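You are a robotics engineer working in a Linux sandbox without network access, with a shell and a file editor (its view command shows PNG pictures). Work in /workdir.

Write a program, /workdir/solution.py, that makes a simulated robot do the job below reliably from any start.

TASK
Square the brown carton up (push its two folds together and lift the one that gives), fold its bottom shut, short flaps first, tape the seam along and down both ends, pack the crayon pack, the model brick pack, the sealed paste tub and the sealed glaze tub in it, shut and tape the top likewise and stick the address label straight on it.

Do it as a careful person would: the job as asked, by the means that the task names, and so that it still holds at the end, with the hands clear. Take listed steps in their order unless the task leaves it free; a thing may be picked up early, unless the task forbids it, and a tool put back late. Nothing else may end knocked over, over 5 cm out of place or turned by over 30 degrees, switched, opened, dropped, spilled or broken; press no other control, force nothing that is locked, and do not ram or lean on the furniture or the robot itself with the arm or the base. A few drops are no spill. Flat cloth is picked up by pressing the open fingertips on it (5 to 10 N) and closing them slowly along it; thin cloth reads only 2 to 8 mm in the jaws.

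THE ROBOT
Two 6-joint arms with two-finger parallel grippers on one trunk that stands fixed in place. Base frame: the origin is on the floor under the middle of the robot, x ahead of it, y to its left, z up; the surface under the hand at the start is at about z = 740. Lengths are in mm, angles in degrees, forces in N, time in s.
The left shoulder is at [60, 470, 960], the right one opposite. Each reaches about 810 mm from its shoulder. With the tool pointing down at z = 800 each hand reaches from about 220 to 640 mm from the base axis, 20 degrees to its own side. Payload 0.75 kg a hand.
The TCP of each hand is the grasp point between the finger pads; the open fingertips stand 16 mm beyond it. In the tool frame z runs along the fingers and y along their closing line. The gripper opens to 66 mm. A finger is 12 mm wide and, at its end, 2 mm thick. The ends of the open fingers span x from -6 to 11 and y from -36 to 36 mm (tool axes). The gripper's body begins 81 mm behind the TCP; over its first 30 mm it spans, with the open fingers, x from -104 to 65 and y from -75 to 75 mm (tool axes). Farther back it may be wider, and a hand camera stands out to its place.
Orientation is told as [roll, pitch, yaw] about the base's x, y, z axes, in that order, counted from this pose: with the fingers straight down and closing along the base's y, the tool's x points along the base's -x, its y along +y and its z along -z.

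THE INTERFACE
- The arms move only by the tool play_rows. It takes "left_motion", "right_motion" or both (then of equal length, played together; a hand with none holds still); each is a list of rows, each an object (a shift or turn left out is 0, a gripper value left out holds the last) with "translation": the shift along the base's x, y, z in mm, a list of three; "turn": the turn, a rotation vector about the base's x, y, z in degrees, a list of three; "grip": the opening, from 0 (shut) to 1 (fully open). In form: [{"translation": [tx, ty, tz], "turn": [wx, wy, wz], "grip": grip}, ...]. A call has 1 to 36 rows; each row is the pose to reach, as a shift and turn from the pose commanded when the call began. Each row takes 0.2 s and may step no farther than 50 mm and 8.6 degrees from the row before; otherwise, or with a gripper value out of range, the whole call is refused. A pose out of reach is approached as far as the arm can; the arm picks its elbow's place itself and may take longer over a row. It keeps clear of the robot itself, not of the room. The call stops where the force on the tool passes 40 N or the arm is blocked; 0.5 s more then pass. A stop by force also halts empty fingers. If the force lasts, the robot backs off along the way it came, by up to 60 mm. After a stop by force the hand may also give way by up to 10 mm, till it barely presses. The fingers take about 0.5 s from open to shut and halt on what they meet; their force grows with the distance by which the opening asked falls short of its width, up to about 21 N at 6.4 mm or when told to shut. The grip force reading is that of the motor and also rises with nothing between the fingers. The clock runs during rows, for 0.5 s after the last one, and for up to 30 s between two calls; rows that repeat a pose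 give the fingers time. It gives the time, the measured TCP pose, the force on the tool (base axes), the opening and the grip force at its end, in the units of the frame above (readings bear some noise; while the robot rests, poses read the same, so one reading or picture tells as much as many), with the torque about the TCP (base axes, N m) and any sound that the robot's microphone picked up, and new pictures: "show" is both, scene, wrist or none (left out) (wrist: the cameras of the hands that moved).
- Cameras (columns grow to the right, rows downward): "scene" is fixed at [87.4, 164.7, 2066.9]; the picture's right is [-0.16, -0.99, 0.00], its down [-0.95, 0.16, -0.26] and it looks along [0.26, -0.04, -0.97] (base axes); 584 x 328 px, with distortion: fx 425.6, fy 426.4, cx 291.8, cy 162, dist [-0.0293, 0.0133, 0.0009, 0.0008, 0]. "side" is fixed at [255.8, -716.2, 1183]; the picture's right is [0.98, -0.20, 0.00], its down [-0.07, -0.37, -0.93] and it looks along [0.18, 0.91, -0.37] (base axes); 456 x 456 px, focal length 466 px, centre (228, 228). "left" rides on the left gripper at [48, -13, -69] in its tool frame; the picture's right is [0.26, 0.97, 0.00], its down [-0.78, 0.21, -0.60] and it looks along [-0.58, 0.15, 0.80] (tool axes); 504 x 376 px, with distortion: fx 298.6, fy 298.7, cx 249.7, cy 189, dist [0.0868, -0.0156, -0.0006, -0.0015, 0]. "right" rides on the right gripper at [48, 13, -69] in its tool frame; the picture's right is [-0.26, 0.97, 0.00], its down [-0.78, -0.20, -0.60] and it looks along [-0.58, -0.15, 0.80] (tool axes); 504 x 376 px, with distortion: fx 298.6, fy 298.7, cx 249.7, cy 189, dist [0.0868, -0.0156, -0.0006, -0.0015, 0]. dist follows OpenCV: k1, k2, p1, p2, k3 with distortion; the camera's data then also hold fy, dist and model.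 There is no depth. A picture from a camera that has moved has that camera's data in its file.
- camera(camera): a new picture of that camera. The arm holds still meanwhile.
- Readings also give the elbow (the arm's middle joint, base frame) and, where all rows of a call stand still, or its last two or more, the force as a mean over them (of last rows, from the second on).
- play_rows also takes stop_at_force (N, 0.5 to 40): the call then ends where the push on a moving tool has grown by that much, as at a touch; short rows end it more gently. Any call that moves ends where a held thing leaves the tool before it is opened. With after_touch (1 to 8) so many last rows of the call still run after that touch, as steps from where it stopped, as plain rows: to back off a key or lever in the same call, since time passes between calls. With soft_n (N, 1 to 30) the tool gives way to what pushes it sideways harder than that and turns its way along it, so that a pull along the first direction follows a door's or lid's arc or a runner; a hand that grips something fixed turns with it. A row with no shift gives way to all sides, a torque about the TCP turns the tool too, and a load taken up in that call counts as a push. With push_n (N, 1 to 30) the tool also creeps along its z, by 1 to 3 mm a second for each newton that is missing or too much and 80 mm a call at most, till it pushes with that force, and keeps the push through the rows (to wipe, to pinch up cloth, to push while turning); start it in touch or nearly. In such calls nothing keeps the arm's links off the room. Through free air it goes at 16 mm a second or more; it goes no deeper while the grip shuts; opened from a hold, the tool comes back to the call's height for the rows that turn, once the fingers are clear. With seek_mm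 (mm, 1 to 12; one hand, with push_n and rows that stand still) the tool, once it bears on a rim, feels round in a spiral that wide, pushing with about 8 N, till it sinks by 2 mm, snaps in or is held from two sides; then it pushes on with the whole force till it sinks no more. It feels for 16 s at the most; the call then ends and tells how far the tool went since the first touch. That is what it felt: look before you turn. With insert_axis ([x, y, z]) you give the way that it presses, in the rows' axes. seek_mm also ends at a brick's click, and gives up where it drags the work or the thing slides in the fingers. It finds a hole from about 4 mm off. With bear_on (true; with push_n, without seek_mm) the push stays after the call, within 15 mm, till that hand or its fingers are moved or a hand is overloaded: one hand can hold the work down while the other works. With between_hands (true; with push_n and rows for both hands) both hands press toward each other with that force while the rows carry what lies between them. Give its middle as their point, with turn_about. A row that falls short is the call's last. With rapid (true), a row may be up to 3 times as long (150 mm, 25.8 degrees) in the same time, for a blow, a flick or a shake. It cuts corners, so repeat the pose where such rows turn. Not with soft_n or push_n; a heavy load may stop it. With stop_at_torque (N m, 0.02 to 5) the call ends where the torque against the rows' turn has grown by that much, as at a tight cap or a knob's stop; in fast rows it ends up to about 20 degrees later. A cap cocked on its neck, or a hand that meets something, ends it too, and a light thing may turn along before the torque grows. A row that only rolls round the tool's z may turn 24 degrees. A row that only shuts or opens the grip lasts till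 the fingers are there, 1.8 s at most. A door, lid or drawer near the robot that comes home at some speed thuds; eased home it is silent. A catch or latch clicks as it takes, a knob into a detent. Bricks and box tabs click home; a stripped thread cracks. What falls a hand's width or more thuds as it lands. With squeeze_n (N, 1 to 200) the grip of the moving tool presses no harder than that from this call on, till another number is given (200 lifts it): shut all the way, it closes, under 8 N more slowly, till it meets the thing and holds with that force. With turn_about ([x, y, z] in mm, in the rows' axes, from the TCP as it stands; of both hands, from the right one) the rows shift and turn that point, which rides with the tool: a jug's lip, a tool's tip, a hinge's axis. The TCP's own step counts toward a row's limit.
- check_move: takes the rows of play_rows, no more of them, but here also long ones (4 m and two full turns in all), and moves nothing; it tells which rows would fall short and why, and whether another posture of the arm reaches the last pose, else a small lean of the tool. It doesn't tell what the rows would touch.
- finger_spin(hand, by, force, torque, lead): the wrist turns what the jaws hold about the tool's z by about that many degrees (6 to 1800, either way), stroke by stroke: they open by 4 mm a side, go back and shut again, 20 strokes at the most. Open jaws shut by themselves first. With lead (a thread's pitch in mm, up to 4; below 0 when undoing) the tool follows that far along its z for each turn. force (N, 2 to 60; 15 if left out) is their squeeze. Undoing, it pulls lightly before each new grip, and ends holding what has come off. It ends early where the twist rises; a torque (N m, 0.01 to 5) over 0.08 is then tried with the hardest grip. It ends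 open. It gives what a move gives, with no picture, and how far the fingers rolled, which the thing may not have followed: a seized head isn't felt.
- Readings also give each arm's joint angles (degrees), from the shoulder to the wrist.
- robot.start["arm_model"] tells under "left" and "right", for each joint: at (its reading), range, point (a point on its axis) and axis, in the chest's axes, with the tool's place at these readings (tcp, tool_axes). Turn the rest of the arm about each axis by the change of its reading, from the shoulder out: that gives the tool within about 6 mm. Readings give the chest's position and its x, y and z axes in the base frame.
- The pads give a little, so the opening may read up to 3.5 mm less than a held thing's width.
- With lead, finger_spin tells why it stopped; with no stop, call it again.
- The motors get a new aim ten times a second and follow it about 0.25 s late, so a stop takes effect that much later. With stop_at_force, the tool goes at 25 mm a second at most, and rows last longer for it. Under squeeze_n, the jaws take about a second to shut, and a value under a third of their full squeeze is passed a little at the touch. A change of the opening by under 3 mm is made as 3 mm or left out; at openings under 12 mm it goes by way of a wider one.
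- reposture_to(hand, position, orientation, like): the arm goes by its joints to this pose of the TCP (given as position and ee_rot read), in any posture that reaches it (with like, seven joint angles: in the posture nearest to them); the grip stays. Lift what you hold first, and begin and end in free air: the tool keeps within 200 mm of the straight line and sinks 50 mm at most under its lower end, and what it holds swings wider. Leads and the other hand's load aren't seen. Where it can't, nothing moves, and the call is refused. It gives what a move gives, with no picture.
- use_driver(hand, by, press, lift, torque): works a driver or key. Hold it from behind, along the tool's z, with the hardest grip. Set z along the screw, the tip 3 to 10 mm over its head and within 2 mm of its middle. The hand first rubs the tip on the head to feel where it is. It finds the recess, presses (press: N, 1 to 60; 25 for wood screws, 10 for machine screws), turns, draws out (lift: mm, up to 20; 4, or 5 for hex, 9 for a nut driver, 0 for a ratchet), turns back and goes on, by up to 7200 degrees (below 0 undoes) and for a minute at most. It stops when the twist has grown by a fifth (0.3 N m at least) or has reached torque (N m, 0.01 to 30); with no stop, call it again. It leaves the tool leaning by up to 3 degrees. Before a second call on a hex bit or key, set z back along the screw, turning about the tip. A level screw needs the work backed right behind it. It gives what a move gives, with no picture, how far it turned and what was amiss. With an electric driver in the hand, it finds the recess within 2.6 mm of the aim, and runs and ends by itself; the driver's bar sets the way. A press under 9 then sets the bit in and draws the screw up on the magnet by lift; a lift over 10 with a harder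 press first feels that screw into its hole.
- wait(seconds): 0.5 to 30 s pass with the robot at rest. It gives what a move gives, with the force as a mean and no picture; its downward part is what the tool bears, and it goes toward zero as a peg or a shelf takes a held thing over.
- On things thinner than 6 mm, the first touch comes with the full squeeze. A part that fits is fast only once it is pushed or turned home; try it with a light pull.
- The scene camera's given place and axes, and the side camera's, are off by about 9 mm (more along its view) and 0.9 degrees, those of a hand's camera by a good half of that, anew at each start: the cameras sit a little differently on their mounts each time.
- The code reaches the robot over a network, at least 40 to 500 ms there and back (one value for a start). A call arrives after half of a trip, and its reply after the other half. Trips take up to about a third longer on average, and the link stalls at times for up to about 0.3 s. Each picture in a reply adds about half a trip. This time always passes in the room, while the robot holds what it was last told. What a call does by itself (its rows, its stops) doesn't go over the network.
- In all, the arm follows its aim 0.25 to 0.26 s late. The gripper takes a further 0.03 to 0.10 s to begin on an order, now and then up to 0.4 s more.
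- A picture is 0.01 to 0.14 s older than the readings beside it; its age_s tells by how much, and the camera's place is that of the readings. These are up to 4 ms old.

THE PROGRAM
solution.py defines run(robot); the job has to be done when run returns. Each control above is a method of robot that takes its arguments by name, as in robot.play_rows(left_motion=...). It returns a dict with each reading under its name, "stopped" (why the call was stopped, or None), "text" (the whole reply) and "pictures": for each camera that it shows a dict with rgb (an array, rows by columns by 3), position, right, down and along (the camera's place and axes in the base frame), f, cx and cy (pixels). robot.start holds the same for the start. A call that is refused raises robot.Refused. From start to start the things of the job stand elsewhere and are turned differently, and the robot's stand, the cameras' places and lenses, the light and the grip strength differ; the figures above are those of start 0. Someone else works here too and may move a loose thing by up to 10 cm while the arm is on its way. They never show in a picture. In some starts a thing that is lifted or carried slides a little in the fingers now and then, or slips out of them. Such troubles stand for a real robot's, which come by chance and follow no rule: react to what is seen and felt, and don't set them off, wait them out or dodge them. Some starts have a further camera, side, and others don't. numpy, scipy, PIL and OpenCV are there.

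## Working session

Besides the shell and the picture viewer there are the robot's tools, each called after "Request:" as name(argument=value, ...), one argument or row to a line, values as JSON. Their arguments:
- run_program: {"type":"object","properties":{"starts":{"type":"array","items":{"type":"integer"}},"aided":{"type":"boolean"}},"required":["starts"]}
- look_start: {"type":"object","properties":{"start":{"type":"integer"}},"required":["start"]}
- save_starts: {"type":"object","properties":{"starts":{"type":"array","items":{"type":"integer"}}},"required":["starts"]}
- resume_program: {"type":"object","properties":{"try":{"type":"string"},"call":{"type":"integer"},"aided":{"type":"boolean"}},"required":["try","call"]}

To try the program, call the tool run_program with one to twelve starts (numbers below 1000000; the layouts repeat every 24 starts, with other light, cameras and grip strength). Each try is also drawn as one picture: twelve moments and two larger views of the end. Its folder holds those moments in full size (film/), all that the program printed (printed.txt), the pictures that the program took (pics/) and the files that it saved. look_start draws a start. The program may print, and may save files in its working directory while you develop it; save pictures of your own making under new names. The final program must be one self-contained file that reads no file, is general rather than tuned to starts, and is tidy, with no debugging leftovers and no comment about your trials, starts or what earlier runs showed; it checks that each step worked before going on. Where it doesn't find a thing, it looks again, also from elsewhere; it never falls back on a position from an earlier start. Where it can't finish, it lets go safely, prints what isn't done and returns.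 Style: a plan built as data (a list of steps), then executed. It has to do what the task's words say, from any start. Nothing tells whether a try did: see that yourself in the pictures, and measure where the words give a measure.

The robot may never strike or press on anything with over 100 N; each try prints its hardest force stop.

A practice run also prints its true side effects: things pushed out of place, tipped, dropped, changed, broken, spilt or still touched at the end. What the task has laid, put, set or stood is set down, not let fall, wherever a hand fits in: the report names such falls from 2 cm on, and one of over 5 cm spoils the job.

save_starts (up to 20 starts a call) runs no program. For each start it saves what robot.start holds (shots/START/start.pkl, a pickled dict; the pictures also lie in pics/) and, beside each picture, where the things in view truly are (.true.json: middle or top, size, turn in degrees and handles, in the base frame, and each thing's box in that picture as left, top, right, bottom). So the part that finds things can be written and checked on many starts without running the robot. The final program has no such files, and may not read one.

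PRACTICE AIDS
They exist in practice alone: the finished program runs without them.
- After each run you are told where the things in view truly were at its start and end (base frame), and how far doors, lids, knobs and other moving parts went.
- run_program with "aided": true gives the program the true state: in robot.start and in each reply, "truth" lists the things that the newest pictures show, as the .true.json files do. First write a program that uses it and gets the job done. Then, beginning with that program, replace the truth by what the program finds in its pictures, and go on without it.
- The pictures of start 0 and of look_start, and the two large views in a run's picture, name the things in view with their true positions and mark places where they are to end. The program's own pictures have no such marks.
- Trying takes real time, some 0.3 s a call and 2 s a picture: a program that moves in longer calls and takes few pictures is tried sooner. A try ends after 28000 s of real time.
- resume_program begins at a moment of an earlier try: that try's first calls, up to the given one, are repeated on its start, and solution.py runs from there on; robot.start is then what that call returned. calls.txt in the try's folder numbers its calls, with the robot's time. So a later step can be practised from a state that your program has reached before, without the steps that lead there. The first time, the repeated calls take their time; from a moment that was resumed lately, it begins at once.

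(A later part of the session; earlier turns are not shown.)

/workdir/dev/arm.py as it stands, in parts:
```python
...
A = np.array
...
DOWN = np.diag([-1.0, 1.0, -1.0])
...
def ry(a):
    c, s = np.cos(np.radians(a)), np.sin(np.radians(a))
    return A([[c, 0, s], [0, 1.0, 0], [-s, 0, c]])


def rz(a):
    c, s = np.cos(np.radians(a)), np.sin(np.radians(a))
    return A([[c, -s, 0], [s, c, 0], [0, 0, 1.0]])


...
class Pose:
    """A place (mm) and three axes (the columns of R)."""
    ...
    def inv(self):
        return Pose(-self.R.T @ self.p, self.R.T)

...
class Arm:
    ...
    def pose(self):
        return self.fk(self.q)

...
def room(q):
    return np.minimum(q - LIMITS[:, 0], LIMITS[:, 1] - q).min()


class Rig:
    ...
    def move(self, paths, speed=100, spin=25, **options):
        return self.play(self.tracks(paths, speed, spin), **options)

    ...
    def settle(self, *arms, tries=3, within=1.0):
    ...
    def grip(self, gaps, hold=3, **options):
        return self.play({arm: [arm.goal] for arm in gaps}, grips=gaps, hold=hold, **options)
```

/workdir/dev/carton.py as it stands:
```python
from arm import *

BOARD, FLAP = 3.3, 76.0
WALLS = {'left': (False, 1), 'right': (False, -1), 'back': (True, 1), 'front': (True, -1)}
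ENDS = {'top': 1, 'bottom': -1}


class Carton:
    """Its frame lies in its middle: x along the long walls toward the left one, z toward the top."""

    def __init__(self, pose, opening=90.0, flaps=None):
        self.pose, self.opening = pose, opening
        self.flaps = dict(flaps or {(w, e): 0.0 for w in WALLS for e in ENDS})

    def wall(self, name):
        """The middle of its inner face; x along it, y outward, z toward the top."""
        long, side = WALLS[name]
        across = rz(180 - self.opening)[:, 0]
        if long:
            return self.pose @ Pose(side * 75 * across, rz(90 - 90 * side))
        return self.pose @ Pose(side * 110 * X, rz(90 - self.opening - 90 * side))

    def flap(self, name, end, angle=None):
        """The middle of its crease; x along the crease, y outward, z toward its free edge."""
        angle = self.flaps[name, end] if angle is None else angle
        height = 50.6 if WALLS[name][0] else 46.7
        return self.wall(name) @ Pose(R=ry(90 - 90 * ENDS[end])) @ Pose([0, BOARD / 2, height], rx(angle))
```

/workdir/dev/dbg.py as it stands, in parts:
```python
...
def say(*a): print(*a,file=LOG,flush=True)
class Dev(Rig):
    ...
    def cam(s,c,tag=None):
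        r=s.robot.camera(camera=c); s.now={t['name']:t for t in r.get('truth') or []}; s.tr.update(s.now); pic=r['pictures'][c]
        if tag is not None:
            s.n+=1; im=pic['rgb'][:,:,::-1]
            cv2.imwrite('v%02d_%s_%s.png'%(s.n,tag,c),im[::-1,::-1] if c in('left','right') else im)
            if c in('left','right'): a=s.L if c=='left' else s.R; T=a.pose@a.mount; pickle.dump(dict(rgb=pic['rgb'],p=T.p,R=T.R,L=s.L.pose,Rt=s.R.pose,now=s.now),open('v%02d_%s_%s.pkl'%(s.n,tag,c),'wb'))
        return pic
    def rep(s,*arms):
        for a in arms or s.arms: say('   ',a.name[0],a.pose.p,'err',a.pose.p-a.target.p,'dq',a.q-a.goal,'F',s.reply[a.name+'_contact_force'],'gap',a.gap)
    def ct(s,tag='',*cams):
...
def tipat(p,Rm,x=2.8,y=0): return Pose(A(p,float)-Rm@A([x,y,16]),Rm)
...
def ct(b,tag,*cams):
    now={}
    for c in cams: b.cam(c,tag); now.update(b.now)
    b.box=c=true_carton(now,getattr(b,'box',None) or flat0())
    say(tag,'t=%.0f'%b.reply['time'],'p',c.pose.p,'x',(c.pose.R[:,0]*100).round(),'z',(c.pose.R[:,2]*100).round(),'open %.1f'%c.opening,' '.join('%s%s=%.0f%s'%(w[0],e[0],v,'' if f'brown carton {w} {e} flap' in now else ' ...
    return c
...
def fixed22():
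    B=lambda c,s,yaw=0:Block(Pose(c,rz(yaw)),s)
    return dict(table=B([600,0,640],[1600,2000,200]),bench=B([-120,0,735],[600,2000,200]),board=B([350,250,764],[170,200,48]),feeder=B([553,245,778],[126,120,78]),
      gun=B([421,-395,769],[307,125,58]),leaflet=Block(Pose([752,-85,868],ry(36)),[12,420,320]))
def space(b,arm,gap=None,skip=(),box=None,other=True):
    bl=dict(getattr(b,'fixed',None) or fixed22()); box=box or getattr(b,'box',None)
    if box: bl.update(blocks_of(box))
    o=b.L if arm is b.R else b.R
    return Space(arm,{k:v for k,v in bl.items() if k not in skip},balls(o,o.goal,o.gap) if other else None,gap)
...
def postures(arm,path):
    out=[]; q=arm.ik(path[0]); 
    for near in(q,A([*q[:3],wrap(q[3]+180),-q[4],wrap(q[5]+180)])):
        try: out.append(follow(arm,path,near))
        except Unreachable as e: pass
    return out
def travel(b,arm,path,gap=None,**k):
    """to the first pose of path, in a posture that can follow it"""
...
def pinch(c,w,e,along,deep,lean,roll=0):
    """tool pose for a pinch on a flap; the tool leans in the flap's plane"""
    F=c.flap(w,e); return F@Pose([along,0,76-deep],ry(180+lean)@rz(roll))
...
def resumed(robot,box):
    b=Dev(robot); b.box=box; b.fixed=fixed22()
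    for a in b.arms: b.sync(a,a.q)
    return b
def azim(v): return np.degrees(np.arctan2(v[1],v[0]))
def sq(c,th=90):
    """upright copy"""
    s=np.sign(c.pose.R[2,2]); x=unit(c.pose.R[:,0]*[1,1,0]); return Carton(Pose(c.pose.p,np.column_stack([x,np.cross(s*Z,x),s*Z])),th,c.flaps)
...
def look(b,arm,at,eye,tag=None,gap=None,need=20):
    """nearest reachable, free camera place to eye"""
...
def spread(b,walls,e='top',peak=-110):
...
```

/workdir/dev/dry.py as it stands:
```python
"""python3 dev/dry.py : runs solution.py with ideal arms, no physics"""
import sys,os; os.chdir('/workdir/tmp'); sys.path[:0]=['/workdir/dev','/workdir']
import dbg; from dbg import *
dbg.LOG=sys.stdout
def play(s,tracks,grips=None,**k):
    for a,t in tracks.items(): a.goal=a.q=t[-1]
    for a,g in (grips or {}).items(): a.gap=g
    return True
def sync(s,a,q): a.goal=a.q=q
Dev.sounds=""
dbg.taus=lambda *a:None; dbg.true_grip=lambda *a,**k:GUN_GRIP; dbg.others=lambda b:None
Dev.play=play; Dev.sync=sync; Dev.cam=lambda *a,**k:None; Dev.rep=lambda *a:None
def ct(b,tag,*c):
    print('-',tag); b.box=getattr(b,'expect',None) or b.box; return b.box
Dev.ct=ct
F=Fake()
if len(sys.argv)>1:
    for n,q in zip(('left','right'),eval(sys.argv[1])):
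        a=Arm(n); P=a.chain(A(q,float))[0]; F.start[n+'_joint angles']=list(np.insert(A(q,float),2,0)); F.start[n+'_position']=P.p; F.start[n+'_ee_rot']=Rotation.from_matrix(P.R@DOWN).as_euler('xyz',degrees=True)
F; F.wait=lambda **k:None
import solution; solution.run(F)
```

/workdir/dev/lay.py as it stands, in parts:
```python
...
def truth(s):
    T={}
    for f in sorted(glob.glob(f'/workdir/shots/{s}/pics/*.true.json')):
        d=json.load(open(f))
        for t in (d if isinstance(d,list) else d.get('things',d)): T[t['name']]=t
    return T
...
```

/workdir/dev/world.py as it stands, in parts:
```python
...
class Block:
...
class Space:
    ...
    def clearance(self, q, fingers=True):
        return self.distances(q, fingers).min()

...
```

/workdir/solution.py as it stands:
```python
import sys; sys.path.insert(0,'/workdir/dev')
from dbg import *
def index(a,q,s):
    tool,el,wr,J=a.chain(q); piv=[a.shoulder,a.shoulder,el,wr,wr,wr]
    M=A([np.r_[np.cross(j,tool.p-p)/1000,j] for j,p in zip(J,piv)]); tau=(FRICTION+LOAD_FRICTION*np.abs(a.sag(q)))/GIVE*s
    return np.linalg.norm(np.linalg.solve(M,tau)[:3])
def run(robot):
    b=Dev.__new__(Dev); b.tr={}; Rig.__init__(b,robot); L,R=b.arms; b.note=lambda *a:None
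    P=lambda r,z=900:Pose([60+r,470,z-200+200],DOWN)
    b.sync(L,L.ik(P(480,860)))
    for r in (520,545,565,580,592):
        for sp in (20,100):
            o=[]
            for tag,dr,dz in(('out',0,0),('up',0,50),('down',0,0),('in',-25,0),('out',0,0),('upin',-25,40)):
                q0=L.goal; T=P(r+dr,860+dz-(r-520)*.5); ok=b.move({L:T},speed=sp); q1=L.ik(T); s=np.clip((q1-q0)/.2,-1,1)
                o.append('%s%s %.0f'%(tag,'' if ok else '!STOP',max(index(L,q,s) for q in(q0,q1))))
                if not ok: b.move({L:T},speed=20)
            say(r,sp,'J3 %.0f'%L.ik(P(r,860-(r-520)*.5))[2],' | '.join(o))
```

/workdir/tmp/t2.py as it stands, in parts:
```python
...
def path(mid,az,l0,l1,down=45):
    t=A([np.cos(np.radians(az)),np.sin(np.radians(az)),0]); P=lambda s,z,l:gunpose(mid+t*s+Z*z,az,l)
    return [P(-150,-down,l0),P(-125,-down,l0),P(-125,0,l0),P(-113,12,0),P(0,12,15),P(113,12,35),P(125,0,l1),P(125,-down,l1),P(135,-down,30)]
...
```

Request:
run_program(
  starts=[22],
)

```text
start 22: the program ran to its end; ended at 147 s after 61 calls; force stops 0; side effects: none; picture: runs/055_start22/film.png
truly, at the start (base frame, mm): crayon pack middle [305.0, 290.0, 758.0], turned -90.0 degrees; brown carton inside top [350.0, -10.0, 818.0], turned -90.0 degrees; model brick pack middle [395.0, 200.0, 765.0], turned -90.0 degrees; sealed paste tub middle [395.0, 310.0, 768.0], turned -90.0 degrees; sealed glaze tub middle [305.0, 182.0, 767.0], turned -90.0 degrees; address label middle [529.0, 245.0, 815.0], turned -90.0 degrees; label feeder middle [555.0, 245.0, 777.0], turned -90.0 degrees; brown carton left bottom flap middle [310.0, 25.0, 748.0], turned to 0.0 degrees (shut 90.0, open 0.0); brown carton front bottom flap middle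 [306.0, -10.0, 742.0], turned to 0.0 degrees (shut 90.0, open 0.0); brown carton left wall middle [395.0, 25.0, 748.0], turned to 2.0 degrees (shut 90.0, open 0.0); order parts board middle [350.0, 250.0, 744.0], turned -90.0 degrees; brown carton back wall middle [395.0, -160.0, 751.0], turned to 178.0 degrees (shut 90.0, open 0.0); brown carton back bottom flap middle [306.0, -160.0, 751.0], turned to 0.0 degrees (shut 90.0, open 0.0); brown carton left top flap middle [480.0, 25.0, 748.0], turned to 0.0 degrees (shut 90.0, open 0.0); brown carton front top flap middle [484.0, -10.0, 742.0], turned to 0.0 degrees (shut 90.0, open 0.0); brown carton right bottom flap middle [310.0, -195.0, 744.0], turned to -0.0 degrees (shut 90.0, open 0.0)
truly, at the end (base frame, mm): crayon pack middle [305.0, 290.0, 758.0], turned -90.0 degrees; brown carton inside top [350.0, -10.0, 818.0], turned -90.0 degrees; model brick pack middle [395.0, 200.0, 765.0], turned -90.0 degrees; sealed paste tub middle [395.0, 310.0, 768.0], turned -90.0 degrees; sealed glaze tub middle [305.0, 182.0, 767.0], turned -90.0 degrees; address label middle [529.0, 245.0, 815.0], turned -90.0 degrees; label feeder middle [555.0, 245.0, 777.0], turned -90.0 degrees; brown carton left bottom flap middle [310.0, 25.0, 748.0], turned to 0.0 degrees (shut 90.0, open 0.0); brown carton front bottom flap middle [306.0, -10.0, 742.0], turned to 0.0 degrees (shut 90.0, open 0.0); brown carton left wall middle [395.0, 25.0, 748.0], turned to 2.0 degrees (shut 90.0, open 0.0); brown carton back wall middle [395.0, -160.0, 751.0], turned to 178.0 degrees (shut 90.0, open 0.0); brown carton back bottom flap middle [306.0, -160.0, 751.0], turned to 0.0 degrees (shut 90.0, open 0.0); brown carton left top flap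 middle [480.0, 25.0, 748.0], turned to 0.0 degrees (shut 90.0, open 0.0); brown carton front top flap middle [484.0, -10.0, 742.0], turned to 0.0 degrees (shut 90.0, open 0.0); brown carton right bottom flap middle [310.0, -195.0, 744.0], turned to -0.0 degrees (shut 90.0, open 0.0); brown carton right wall middle [395.0, -195.0, 744.0], turned to 2.0 degrees (shut 90.0, open 0.0)
truly, parts that move: brown carton left bottom flap turns from 90 (shut) to 0 (open) degrees: 0 at the start, 0 to 0 on the way, 0 at the end; brown carton front bottom flap turns from 90 (shut) to 0 (open) degrees: 0 at the start, 0 to 0 on the way, 0 at the end; brown carton left wall turns from 90 (shut) to 0 (open) degrees: 2 at the start, 2 to 2 on the way, 2 at the end; brown carton back wall turns from 90 (shut) to 0 (open) degrees: 178 at the start, 178 to 178 on the way, 178 at the end; brown carton back bottom flap turns from 90 (shut) to 0 (open) degrees: 0 at the start, 0 to 0 on the way, 0 at the end; brown carton left top flap turns from 90 (shut) to 0 (open) degrees: 0 at the start, 0 to 0 on the way, 0 at the end; brown carton front top flap turns from 90 (shut) to 0 (open) degrees: 0 at the start, 0 to 0 on the way, 0 at the end; brown carton right bottom flap turns from 90 (shut) to 0 (open) degrees: -0 at the start, -0 to -0 on the way, -0 at the end
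```

```bash
cd /workdir; cat runs/055*/log.txt
```

```text
520 20 J3 70 out 38 | up 12 | down 12 | in 38 | out 38 | upin 35
520 100 J3 70 out 35 | up 12 | down 12 | in 38 | out 38 | upin 35
545 20 J3 60 out 45 | up 13 | down 13 | in 45 | out 45 | upin 42
545 100 J3 60 out 42 | up 13 | down 13 | in 45 | out 45 | upin 42
565 20 J3 51 out 56 | up 14 | down 14 | in 56 | out 56 | upin 54
565 100 J3 51 out 54 | up 14 | down 14 | in 56 | out 56 | upin 54
580 20 J3 42 out 71 | up 17 | down 17 | in 71 | out 71 | upin 71
580 100 J3 42 out 71 | up 17 | down 17 | in 71 | out 71 | upin 71
592 20 J3 33 out 102 | up 131 | down 131 | in 102 | out 102 | upin 102
592 100 J3 33 out 102 | up 131 | down 131 | in 102 | out 102 | upin 102
```

```bash
cd /workdir
ls start0/pics tmp | head -40; grep -il leaflet runs/*/solution.py | head
```

```text
start0/pics:
000_left.json
000_left.png
000_right.json
000_right.png
000_scene.json
000_scene.png
000_side.json
000_side.png

tmp:
002_right.png
004_right.png
005_right.png
006_right.png
008_right.png
009_right.png
010_right.png
012_right.png
016_right.png
018_right.png
020_right.png
finger.pkl
log.txt
poses.pkl
poses2.pkl
t1.py
t2.py
```

```bash
cd /workdir; cat >> dev/dbg.py <<'E'
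ITEMS={'crayon pack':((100,46,20),8),'model brick pack':((72,46,34),21),'sealed paste tub':((52,52,40),26),'sealed glaze tub':((42,42,38),25)}
SPOTS={'crayon pack':[(-22,-15)],'model brick pack':[(26,-30),(-20,-30)],'sealed paste tub':[(-14,42)],'sealed glaze tub':[(31,-5)]}
def pack(b,names=ITEMS):
    L,R=b.arms; b.fixed=fixed22(); b.fixed['board']=Block(Pose([350,250,744]),[170,200,8])
    foot={n:Pose([*b.tr[n]['centre'][:2],748],rz(b.tr[n]['yaw'])) for n in ITEMS}
    for n in ITEMS: b.fixed[n]=Block(foot[n]+[0,0,ITEMS[n][0][2]/2],ITEMS[n][0])
    for n in names:
        (l,w,h),tip=ITEMS[n]; c=sq(b.box); del b.fixed[n]; sp=space(b,L,w+10); best=[]; fl=Pose([*c.pose.p[:2],747.3],rz(azim(c.pose.R[:,0])))
        for p in(-18,-9,0,9,18):
          for off in((-15,0,15) if l>w else(0,)):
            G=tipat([off,0,tip+abs(p)*.08],ry(p)@DOWN); picks=[]; puts=[]
            for yaw in((0,180) if l>w else range(0,360,30)):
                T=foot[n]@Pose(R=rz(yaw))@G
                try: picks+=[(min(sp.clearance(q[0],False),min(room(k) for k in q)),T) for q in postures(L,[T,T+[0,0,60]])]
                except Unreachable: pass
            for yaw in((90,270) if l>w else(75,90,105,255,270,285)):
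                Ts=[fl@Pose([s,m,0],rz(yaw))@G for s,m in SPOTS[n]]
                try: puts+=[(min(min(sp.clearance(k,False) for k in q[::2]),min(room(k) for k in q)),Ts) for q in postures(L,[Ts[0]+[0,0,120]]+Ts+[Ts[-1]+[0,0,120]])]
                except Unreachable: pass
            if picks and puts:
                a,d=max(picks,key=lambda x:x[0]),max(puts,key=lambda x:x[0]); best.append((min(a[0],d[0],20)-abs(off)*.05-abs(p)*.02,a[0],d[0],p,off,a[1],d[1],G))
        sc,*info,T,Ts,G=max(best,key=lambda x:x[0]); say(n,A(info))
        b.travel(L,[T+[0,0,50],T],gap=66); b.move({L:T+[0,0,25]}); b.settle(L); b.move({L:T},speed=40); b.grip({L:w-5},hold=4); say('  gap',L.gap)
        b.move({L:T+[0,0,70]},speed=60); L.carried=np.column_stack([G.inv()([[x,0,h/2] for x in np.linspace(-(l-w)/2,(l-w)/2,3)]),[np.hypot(w,h)/2]*3])
        b.travel(L,[Ts[0]+[0,0,130]]+Ts); b.move({L:Ts[0]+[0,0,30]},speed=60); b.settle(L); b.move({L:[k+[0,0,3] for k in Ts]+Ts[-1:]},speed=30); b.rep(L)
        b.grip({L:w+8}); L.carried=np.zeros((0,4)); b.move({L:Ts[-1]+[0,0,130]},speed=60); b.cam('left',n[-9:-4].strip()); k=b.ct('packed','scene','side')
        say('  ',[(m[:8],k.pose.inv()(b.tr[m]['centre']).round().tolist(),b.tr[m]['yaw'],b.tr[m]['tilt']) for m in ITEMS])
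def carry(b,goal,e='bottom',w='back',lean=30,roll=180):
    L,R=b.arms; c=sq(b.box); G=pinch(c,w,e,0,15,lean,roll); G2=pinch(goal,w,e,0,15,lean,roll)
    b.travel(R,[G@Pose([0,0,-45]),G,G2],gap=30); b.move({R:G},speed=50); b.settle(R); b.grip({R:0},hold=4)
    b.move({R:[G+[0,0,3],G2+[0,0,3],G2]},speed=50); b.settle(R); b.grip({R:30}); b.move({R:G2@Pose([0,0,-60])})
    b.box=Carton(goal.pose,90,c.flaps); return b.ct('carried','scene','side')
def stand(x,y,th=90,yaw=0,up=False):
    c=Carton(Pose([x,y,740+(52.4 if up else 126.5)],rz(yaw)@(np.column_stack([Y,-X,Z]) if up else np.column_stack([Y,X,-Z]))),th)
    if up: c.flaps.update({(w,'bottom'):90 for w in WALLS})
    return c
E
cat > solution.py <<'E'
import sys; sys.path.insert(0,'/workdir/dev')
from dbg import *
from lay import truth
def run(robot):
    b=resumed(robot,stand(393,-83,90,9,True)); L,R=b.arms; b.tr.update(truth(22))
    b.ct('start','scene','side'); b.travel(L,tipat([380,330,950],DOWN))
    b.look(R,[755,-85,873],[500,-130,1030],'leaflet')
    carry(b,stand(370,0,90,5,True),'top','back',-35,0)
    spread(b,'long'); b.travel(R,tipat([350,-300,950],DOWN))
    pack(b)
E
python3 dev/dry.py "[[32,49,97,-68,-63,76],[8,51,92,-95,-89,85]]" 2>&1| grep -v '^-\|^ *$\|off\|hands\|\[(' | cut -c1-170
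```

```text
  travel l 2 [ 24.   3. 104.  -3.  76.  23.] [ 24.   3. 104.  -3.  76.  23.] clear 148 bench
  look cost 0
  travel r 2 [37. 44. 38. -7. 77. 16.] [37. 44. 38. -7. 77. 16.] clear 92 ('front', 'top')
  travel r 2 [ 39.   7. 111.  44.  49. -80.] [ 54.  21. 100.  41.  37. -63.] clear 15 ('back', 'top')
long [ 41.  38.  64.  31.  61. -60.] [ 37.  57.  44.  31.  63. -63.] room 13 J5 61 body 26 ('right', 'top') fing {('right', 'top'): 25, 'front': 40, 'right': 51}
long [  41.   38.   64. -149.  -62.  120.] [  37.   57.   44. -149.  -65.  117.] room 13 J5 62 body 26 ('right', 'top') fing {('right', 'top'): 25, 'front': 40, 'right': 
long [ 57.  20.  95.  19.  44. -43.] [ 65.  24. 107.  23.  27. -43.] room 46 J5 27 body -6 other arm fing {'other arm': -5, ('left', 'top'): 25, 'bench': 37}
long [  57.   20.   95. -161.  -36.  137.] [  65.   24.  107. -157.  -20.  137.] room 12 J5 20 body -6 other arm fing {'other arm': -5, ('left', 'top'): 25, 'bench': 37}
  travel r 1 [ 42.  34.  64.  30.  64. -57.] [ 37.  57.  44.  31.  63. -63.] clear 26 ('front', 'top')
  travel l 1 [ 56.  18.  90.  17.  51. -41.] [ 65.  24. 107.  23.  27. -43.] clear 26 ('back', 'top')
  travel r 1 [ 29.  -2. 110.   4.  71.  32.] [ 29.  -2. 110.   4.  71.  32.] clear 149 bench
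crayon pack [ 43.4   9.8 -18.   15. ]
  travel l 2 [ 28.   8. 134.  27.  37. -87.] [ 28.  17. 135.  37.  29. -99.] clear 34 sealed paste tub
  gap 41
  travel l 3 [ 60.  53.  37. -19.  86.  65.] [ 60.  60.  48. -21.  69.  71.] clear 30 ('front', 'top')
model brick pack [33.9  7.   9.   0. ]
  travel l 2 [ 35.  24. 102.   7.  53. 118.] [ 35.  30. 104.   8.  45. 116.] clear 35 ('left', 'top')
  gap 41
  travel l 3 [  56.   42.   53.  -11.   84. -119.] [  58.   62.   40.  -11.   77. -116.] clear 31 ('front', 'top')
sealed paste tub [46.3 15.7  0.   0. ]
  travel l 2 [  26.   17.  112.   -3.   55. -125.] [  26.   24.  113.   -3.   47. -125.] clear 71 feeder
  gap 47
  travel l 2 [  61.   48.   41.   -3.   94. -130.] [  61.   54.   54.   -3.   75. -130.] clear 30 ('back', 'top')
sealed glaze tub [25.5  9.3  9.   0. ]
  travel l 3 [ 44.  17. 113.   9.  52.  95.] [ 44.  24. 114.  10.  44.  93.] clear 27 ('left', 'top')
  gap 37
  travel l 3 [  58.   40.   56.  -12.   85. -102.] [ 58.  49.  66. -13.  67. -99.] clear 50 ('left', 'top')
```

```bash
cd /workdir; cat solution.py; wc -l dev/*.py
```

```text
import sys; sys.path.insert(0,'/workdir/dev')
from dbg import *
from lay import truth
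def run(robot):
    b=resumed(robot,stand(393,-83,90,9,True)); L,R=b.arms; b.tr.update(truth(22))
    b.ct('start','scene','side'); b.travel(L,tipat([380,330,950],DOWN))
    b.look(R,[755,-85,873],[500,-130,1030],'leaflet')
    carry(b,stand(370,0,90,5,True),'top','back',-35,0)
    spread(b,'long'); b.travel(R,tipat([350,-300,950],DOWN))
    pack(b)
   15 dev/an_err.py
   36 dev/an_err2.py
   15 dev/an_fr2.py
   17 dev/an_fric.py
   23 dev/an_pack.py
  282 dev/arm.py
   27 dev/carton.py
    7 dev/crop.py
  348 dev/dbg.py
   21 dev/dry.py
   30 dev/exp_cal.py
   61 dev/fit_finger.py
   66 dev/fit_flat.py
   29 dev/lay.py
  178 dev/lib0.py
   17 dev/mkcal.py
   13 dev/mont.py
   26 dev/rect.py
   17 dev/top.py
   24 dev/vis0.py
  103 dev/world.py
 1355 total
```

```bash
cd /workdir; cat dev/arm.py
```

```text
import numpy as np, cv2
from scipy.optimize import least_squares
from scipy.spatial.transform import Rotation

A = np.array
X, Y, Z = np.eye(3)
DOWN = np.diag([-1.0, 1.0, -1.0])
TABLE = 740.0


def unit(v):
    v = np.asarray(v, float)
    return v / np.linalg.norm(v)


def rx(a):
    c, s = np.cos(np.radians(a)), np.sin(np.radians(a))
    return A([[1.0, 0, 0], [0, c, -s], [0, s, c]])


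def ry(a):
    c, s = np.cos(np.radians(a)), np.sin(np.radians(a))
    return A([[c, 0, s], [0, 1.0, 0], [-s, 0, c]])


def rz(a):
    c, s = np.cos(np.radians(a)), np.sin(np.radians(a))
    return A([[c, -s, 0], [s, c, 0], [0, 0, 1.0]])


def turn(w):
    return cv2.Rodrigues(np.radians(np.asarray(w, float)))[0]


def turn_of(R):
    return np.degrees(Rotation.from_matrix(R).as_rotvec())


def wrap(a, period=360.0):
    return (a + period / 2) % period - period / 2


class Pose:
    """A place (mm) and three axes (the columns of R)."""

    def __init__(self, p=(0, 0, 0), R=None):
        self.p = np.asarray(p, float)
        self.R = np.eye(3) if R is None else R

    def __matmul__(self, other):
        return Pose(self.p + self.R @ other.p, self.R @ other.R)

    def __call__(self, points):
        return self.p + np.asarray(points, float) @ self.R.T

    def __add__(self, shift):
        return Pose(self.p + np.asarray(shift, float), self.R)

    def inv(self):
        return Pose(-self.R.T @ self.p, self.R.T)

    def toward(self, other, share):
        return Pose(self.p + (other.p - self.p) * share, turn(turn_of(other.R @ self.R.T) * share) @ self.R)

    def apart(self, other):
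        return np.linalg.norm(other.p - self.p), np.linalg.norm(turn_of(other.R @ self.R.T))


def axes(z, y):
    """Tool axes with the fingers along z and the closing line as near to y as may be."""
    z = unit(z)
    y = unit(np.asarray(y, float) - z * (z @ y))
    return np.column_stack([np.cross(y, z), y, z])


class Unreachable(Exception):
    pass


LIMITS = A([[-175, 175], [-104, 70], [8, 178], [-175, 175], [-105, 126], [-175, 175]], float)
UPPER, FORE, HAND = np.hypot(60, 300), 300.0, 199.7
GIVE = A([.69, .16, .15, .7, .5, 6.0])
FRICTION, LOAD_FRICTION = A([.1, .2, .33, .22, .22, 0]), A([0, .6, 0, 0, 0, 0])


class Arm:
    def __init__(self, name):
        self.name = name
        self.side = 1.0 if name == 'right' else -1.0
        self.shoulder = A([60, -470 * self.side, 960.0])
        self.error = np.zeros(11)
        self.mount_error = np.zeros(6)
        self.q = self.goal = self.aim = None
        self.trim = np.zeros(6)
        self.gap = 66.0
        self.load = None
        self.force, self.point = np.zeros(3), A([2.8, 0, 16])
        self.carried = np.zeros((0, 4))

    def chain(self, q):
        g = self.side
        upper = rz(g * q[0]) @ ry(q[1])
        fore = upper @ ry(q[2])
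        elbow = self.shoulder + upper @ A([60, 0, 300.0])
        wrist = elbow + fore[:, 2] * FORE
        rolled = fore @ rz(g * q[3])
        R = rolled @ ry(q[4]) @ rz(g * q[5])
        joints = [g * Z, upper[:, 1], upper[:, 1], g * fore[:, 2], rolled[:, 1], g * R[:, 2]]
        return Pose(wrist + R[:, 2] * HAND, R), elbow, wrist, joints

    def solve(self, pose, near):
        w = pose.p - pose.R[:, 2] * HAND - self.shoulder
        d = np.linalg.norm(w)
        if not 60 < d < UPPER + FORE - .01:
            raise Unreachable(self.name)
        swing = np.degrees(np.arctan2(w[1], w[0]))
        lean = np.degrees(np.arctan2(np.hypot(w[0], w[1]), w[2]))
        lift = lean - np.degrees(np.arccos((UPPER ** 2 + d * d - FORE ** 2) / (2 * UPPER * d)) + np.arctan2(60, 300))
        fore = lean + np.degrees(np.arccos((FORE ** 2 + d * d - UPPER ** 2) / (2 * FORE * d)))
        M = (rz(swing) @ ry(fore)).T @ pose.R
        bend = np.degrees(np.arccos(np.clip(M[2, 2], -1, 1)))
        roll, spin = np.degrees(np.arctan2([M[1, 2], M[2, 1]], [M[0, 2], -M[2, 0]])) * self.side
        both = [A([swing * self.side, lift, fore - lift, wrap(roll + k), s * bend, wrap(spin + k)])
                for s, k in ((1, 0), (-1, 180))]
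        return min(both, key=lambda q: np.abs(q - near)[3:].sum())

    def base(self, error):
        R = turn([error[9], error[10], 0])
        return Pose(self.shoulder - R @ self.shoulder + error[6:9], R)

    def fk(self, q, error=None):
        error = self.error if error is None else error
        return self.base(error) @ self.chain(q + error[:6])[0]

    def ik(self, pose, near=None):
        near = A([0, 0, 0, 0, 60.0, 0]) if near is None else near
        return self.solve(self.base(self.error).inv() @ pose, near + self.error[:6]) - self.error[:6]

    def sag(self, q, force=np.zeros(3)):
        """How far the joints give under the arm's weight, its load and a force that it exerts."""
        tool, elbow, wrist, joints = self.chain(q)
        loads = [(-7.8 * Z, self.shoulder * .35 + elbow * .65, 1), (-7.4 * Z, elbow * .45 + wrist * .55, 2),
                 (-6.9 * Z, tool([-15, 0, -130]), 5), (-force, tool(self.point), 5)]
        if self.load:
            loads.append((-9.81 * self.load[0] * Z, tool(self.load[1]), 5))
        pivots = A([self.shoulder, self.shoulder, elbow, wrist, wrist, wrist])
        torque = sum((np.cross(at - pivots, f) * joints).sum(1) * (np.arange(6) <= last) for f, at, last in loads)
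        return GIVE * torque / 1000

    def motor_aim(self, q, force, drift=0.0):
        """What to command so that the joints get to q, drifting that way (-1 to 1) against their friction."""
        sag = self.sag(q, force)
        return self.chain(q - sag + (FRICTION + LOAD_FRICTION * np.abs(sag)) * drift + self.trim)[0]

    @property
    def pose(self):
        return self.fk(self.q)

    @property
    def target(self):
        return self.fk(self.goal)


def room(q):
    return np.minimum(q - LIMITS[:, 0], LIMITS[:, 1] - q).min()


class Rig:
    def __init__(self, robot):
        self.robot = robot
        self.L, self.R = Arm('left'), Arm('right')
        self.arms = (self.L, self.R)
        self.stopped = None
        self.read(robot.start)
        for arm in self.arms:
            arm.goal = arm.q
            arm.aim = arm.chain(arm.q - arm.sag(arm.q))[0]

    def read(self, reply):
        self.reply = reply
        for arm in self.arms:
            q = np.delete(A(reply[arm.name + '_joint angles'], float), 2)
            R = Rotation.from_euler('xyz', reply[arm.name + '_ee_rot'], degrees=True).as_matrix() @ DOWN
            try:
                fine = arm.solve(Pose(reply[arm.name + '_position'], R), q)
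            except Unreachable:
                fine = q
            arm.q = fine if np.abs(fine - q).max() < .4 else q
            arm.gap = reply[arm.name + '_finger_gap']

    def sync(self, arm, q):
        """Command a pose outright, so that the shifts which follow start from a known one."""
        arm.goal, arm.trim = q, np.zeros(6)
        arm.aim = arm.motor_aim(q, arm.force)
        angles = Rotation.from_matrix(arm.aim.R @ DOWN).as_euler('xyz', degrees=True)
        self.read(self.robot.reposture_to(hand=arm.name, position=arm.aim.p.tolist(), orientation=angles.tolist(), like=np.insert(q, 2, 0).tolist()))

    def play(self, tracks, grips=None, hold=0, forces=None, **options):
        """tracks: each arm's joint angles, row by row; forces: what each is to exert by the end, or stage by stage."""
        count = max(len(t) for t in tracks.values())
        rows = {}
        for arm, track in tracks.items():
            track = list(track) + [track[-1]] * (count + hold - len(track))
            given = np.vstack([arm.force, (forces or {}).get(arm, arm.force)])
            at = np.arange(1, len(track) + 1) / count * (len(given) - 1)
            ramp = np.column_stack([np.interp(at, range(len(given)), f) for f in given.T])
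            rows[arm], drift = [(arm.goal, arm.force, arm.aim)], np.zeros(6)
            for q, force in zip(track, ramp):
                drift = np.clip(drift + (q - rows[arm][-1][0]) / .06, -1, 1)
                rows[arm].append((q, force, arm.motor_aim(q, force, drift)))
        for i in range(count + hold, 0, -1):
            parts = int(max(max(A(r[i - 1][2].apart(r[i][2])) / [48, 8.3]) for r in rows.values())) + 1
            for r in rows.values():
                (q0, _, aim0), (q, force, aim) = r[i - 1:i + 1]
                r[i:i] = [(q0 + (q - q0) * k / parts, force, aim0.toward(aim, k / parts)) for k in range(1, parts)]
        self.sounds = ''
        done, count = 1, len(rows[arm])
        while done < count:
            end = min(count, done + 34)
            for arm in rows:
                end = next((i for i in range(done + 1, end) if arm.aim.apart(rows[arm][i][2])[1] > 165), end)
            call = {}
            for arm in rows:
                arm.goal, arm.force, last = rows[arm][end - 1]
                aims = [row[2] for row in rows[arm][done:end]] + [last, arm.motor_aim(arm.goal, arm.force)]
                grip = {'grip': float(np.clip(grips[arm] / 66, 0, 1))} if grips and arm in grips else {}
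                call[arm.name + '_motion'] = [dict(translation=(aim.p - arm.aim.p).tolist(), turn=turn_of(aim.R @ arm.aim.R.T).tolist(), **grip) for aim in aims]
                arm.aim = aims[-1]
            self.read(self.robot.play_rows(**call, **options))
            self.stopped = self.reply['stopped']
            self.sounds += ''.join(line for line in self.reply['text'].splitlines() if line.startswith('heard'))
            if self.stopped:
                self.note('STOP', self.stopped)
                for arm in self.arms if 'measured one' in self.stopped else rows:
                    arm.force = np.zeros(3)
                    self.sync(arm, arm.q)
                return False
            done = end
        return True

    def note(self, *words):
        print(*words)

    def tracks(self, paths, speed, spin):
        paths = {arm: list(p) if isinstance(p, (list, tuple)) else [p] for arm, p in paths.items()}
        legs = max(len(p) for p in paths.values())
        paths = {arm: [arm.target] + p + [p[-1]] * (legs - len(p)) for arm, p in paths.items()}
        tracks = {arm: [arm.goal] for arm in paths}
        for i in range(legs):
            n = max(max(d / speed, a / spin) for d, a in (p[i].apart(p[i + 1]) for p in paths.values()))
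            n = max(1, int(np.ceil(n * 5)))
            for arm, p in paths.items():
                for k in range(1, n + 1):
                    q = arm.ik(p[i].toward(p[i + 1], k / n), tracks[arm][-1])
                    if room(q) < 0 or np.abs(q - tracks[arm][-1]).max() > 40:
                        raise Unreachable(f'{arm.name} {q.round()}')
                    tracks[arm].append(q)
        return {arm: t[1:] for arm, t in tracks.items()}

    def move(self, paths, speed=100, spin=25, **options):
        return self.play(self.tracks(paths, speed, spin), **options)

    def swing(self, goals, **options):
        """Straight in joint space."""
        n = 1
        for arm, q in goals.items():
            poses = [arm.fk(arm.goal + (q - arm.goal) * u) for u in np.linspace(0, 1, 11)]
            n = max(n, max(max(d / 30, a / 6) for d, a in (a.apart(b) for a, b in zip(poses, poses[1:]))) * 10)
        n = int(np.ceil(n))
        return self.play({arm: [arm.goal + (q - arm.goal) * k / n for k in range(1, n + 1)] for arm, q in goals.items()}, **options)

    def settle(self, *arms, tries=3, within=1.0):
        for _ in range(tries):
            off = [arm for arm in arms if any(A(arm.pose.apart(arm.target)) > [within, .4])]
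            if not off:
                break
            for arm in off:
                arm.trim = arm.trim + np.clip(arm.goal - arm.q, -3, 3)
            self.play({arm: [arm.goal] for arm in off}, hold=1)

    def grip(self, gaps, hold=3, **options):
        return self.play({arm: [arm.goal] for arm in gaps}, grips=gaps, hold=hold, **options)
```

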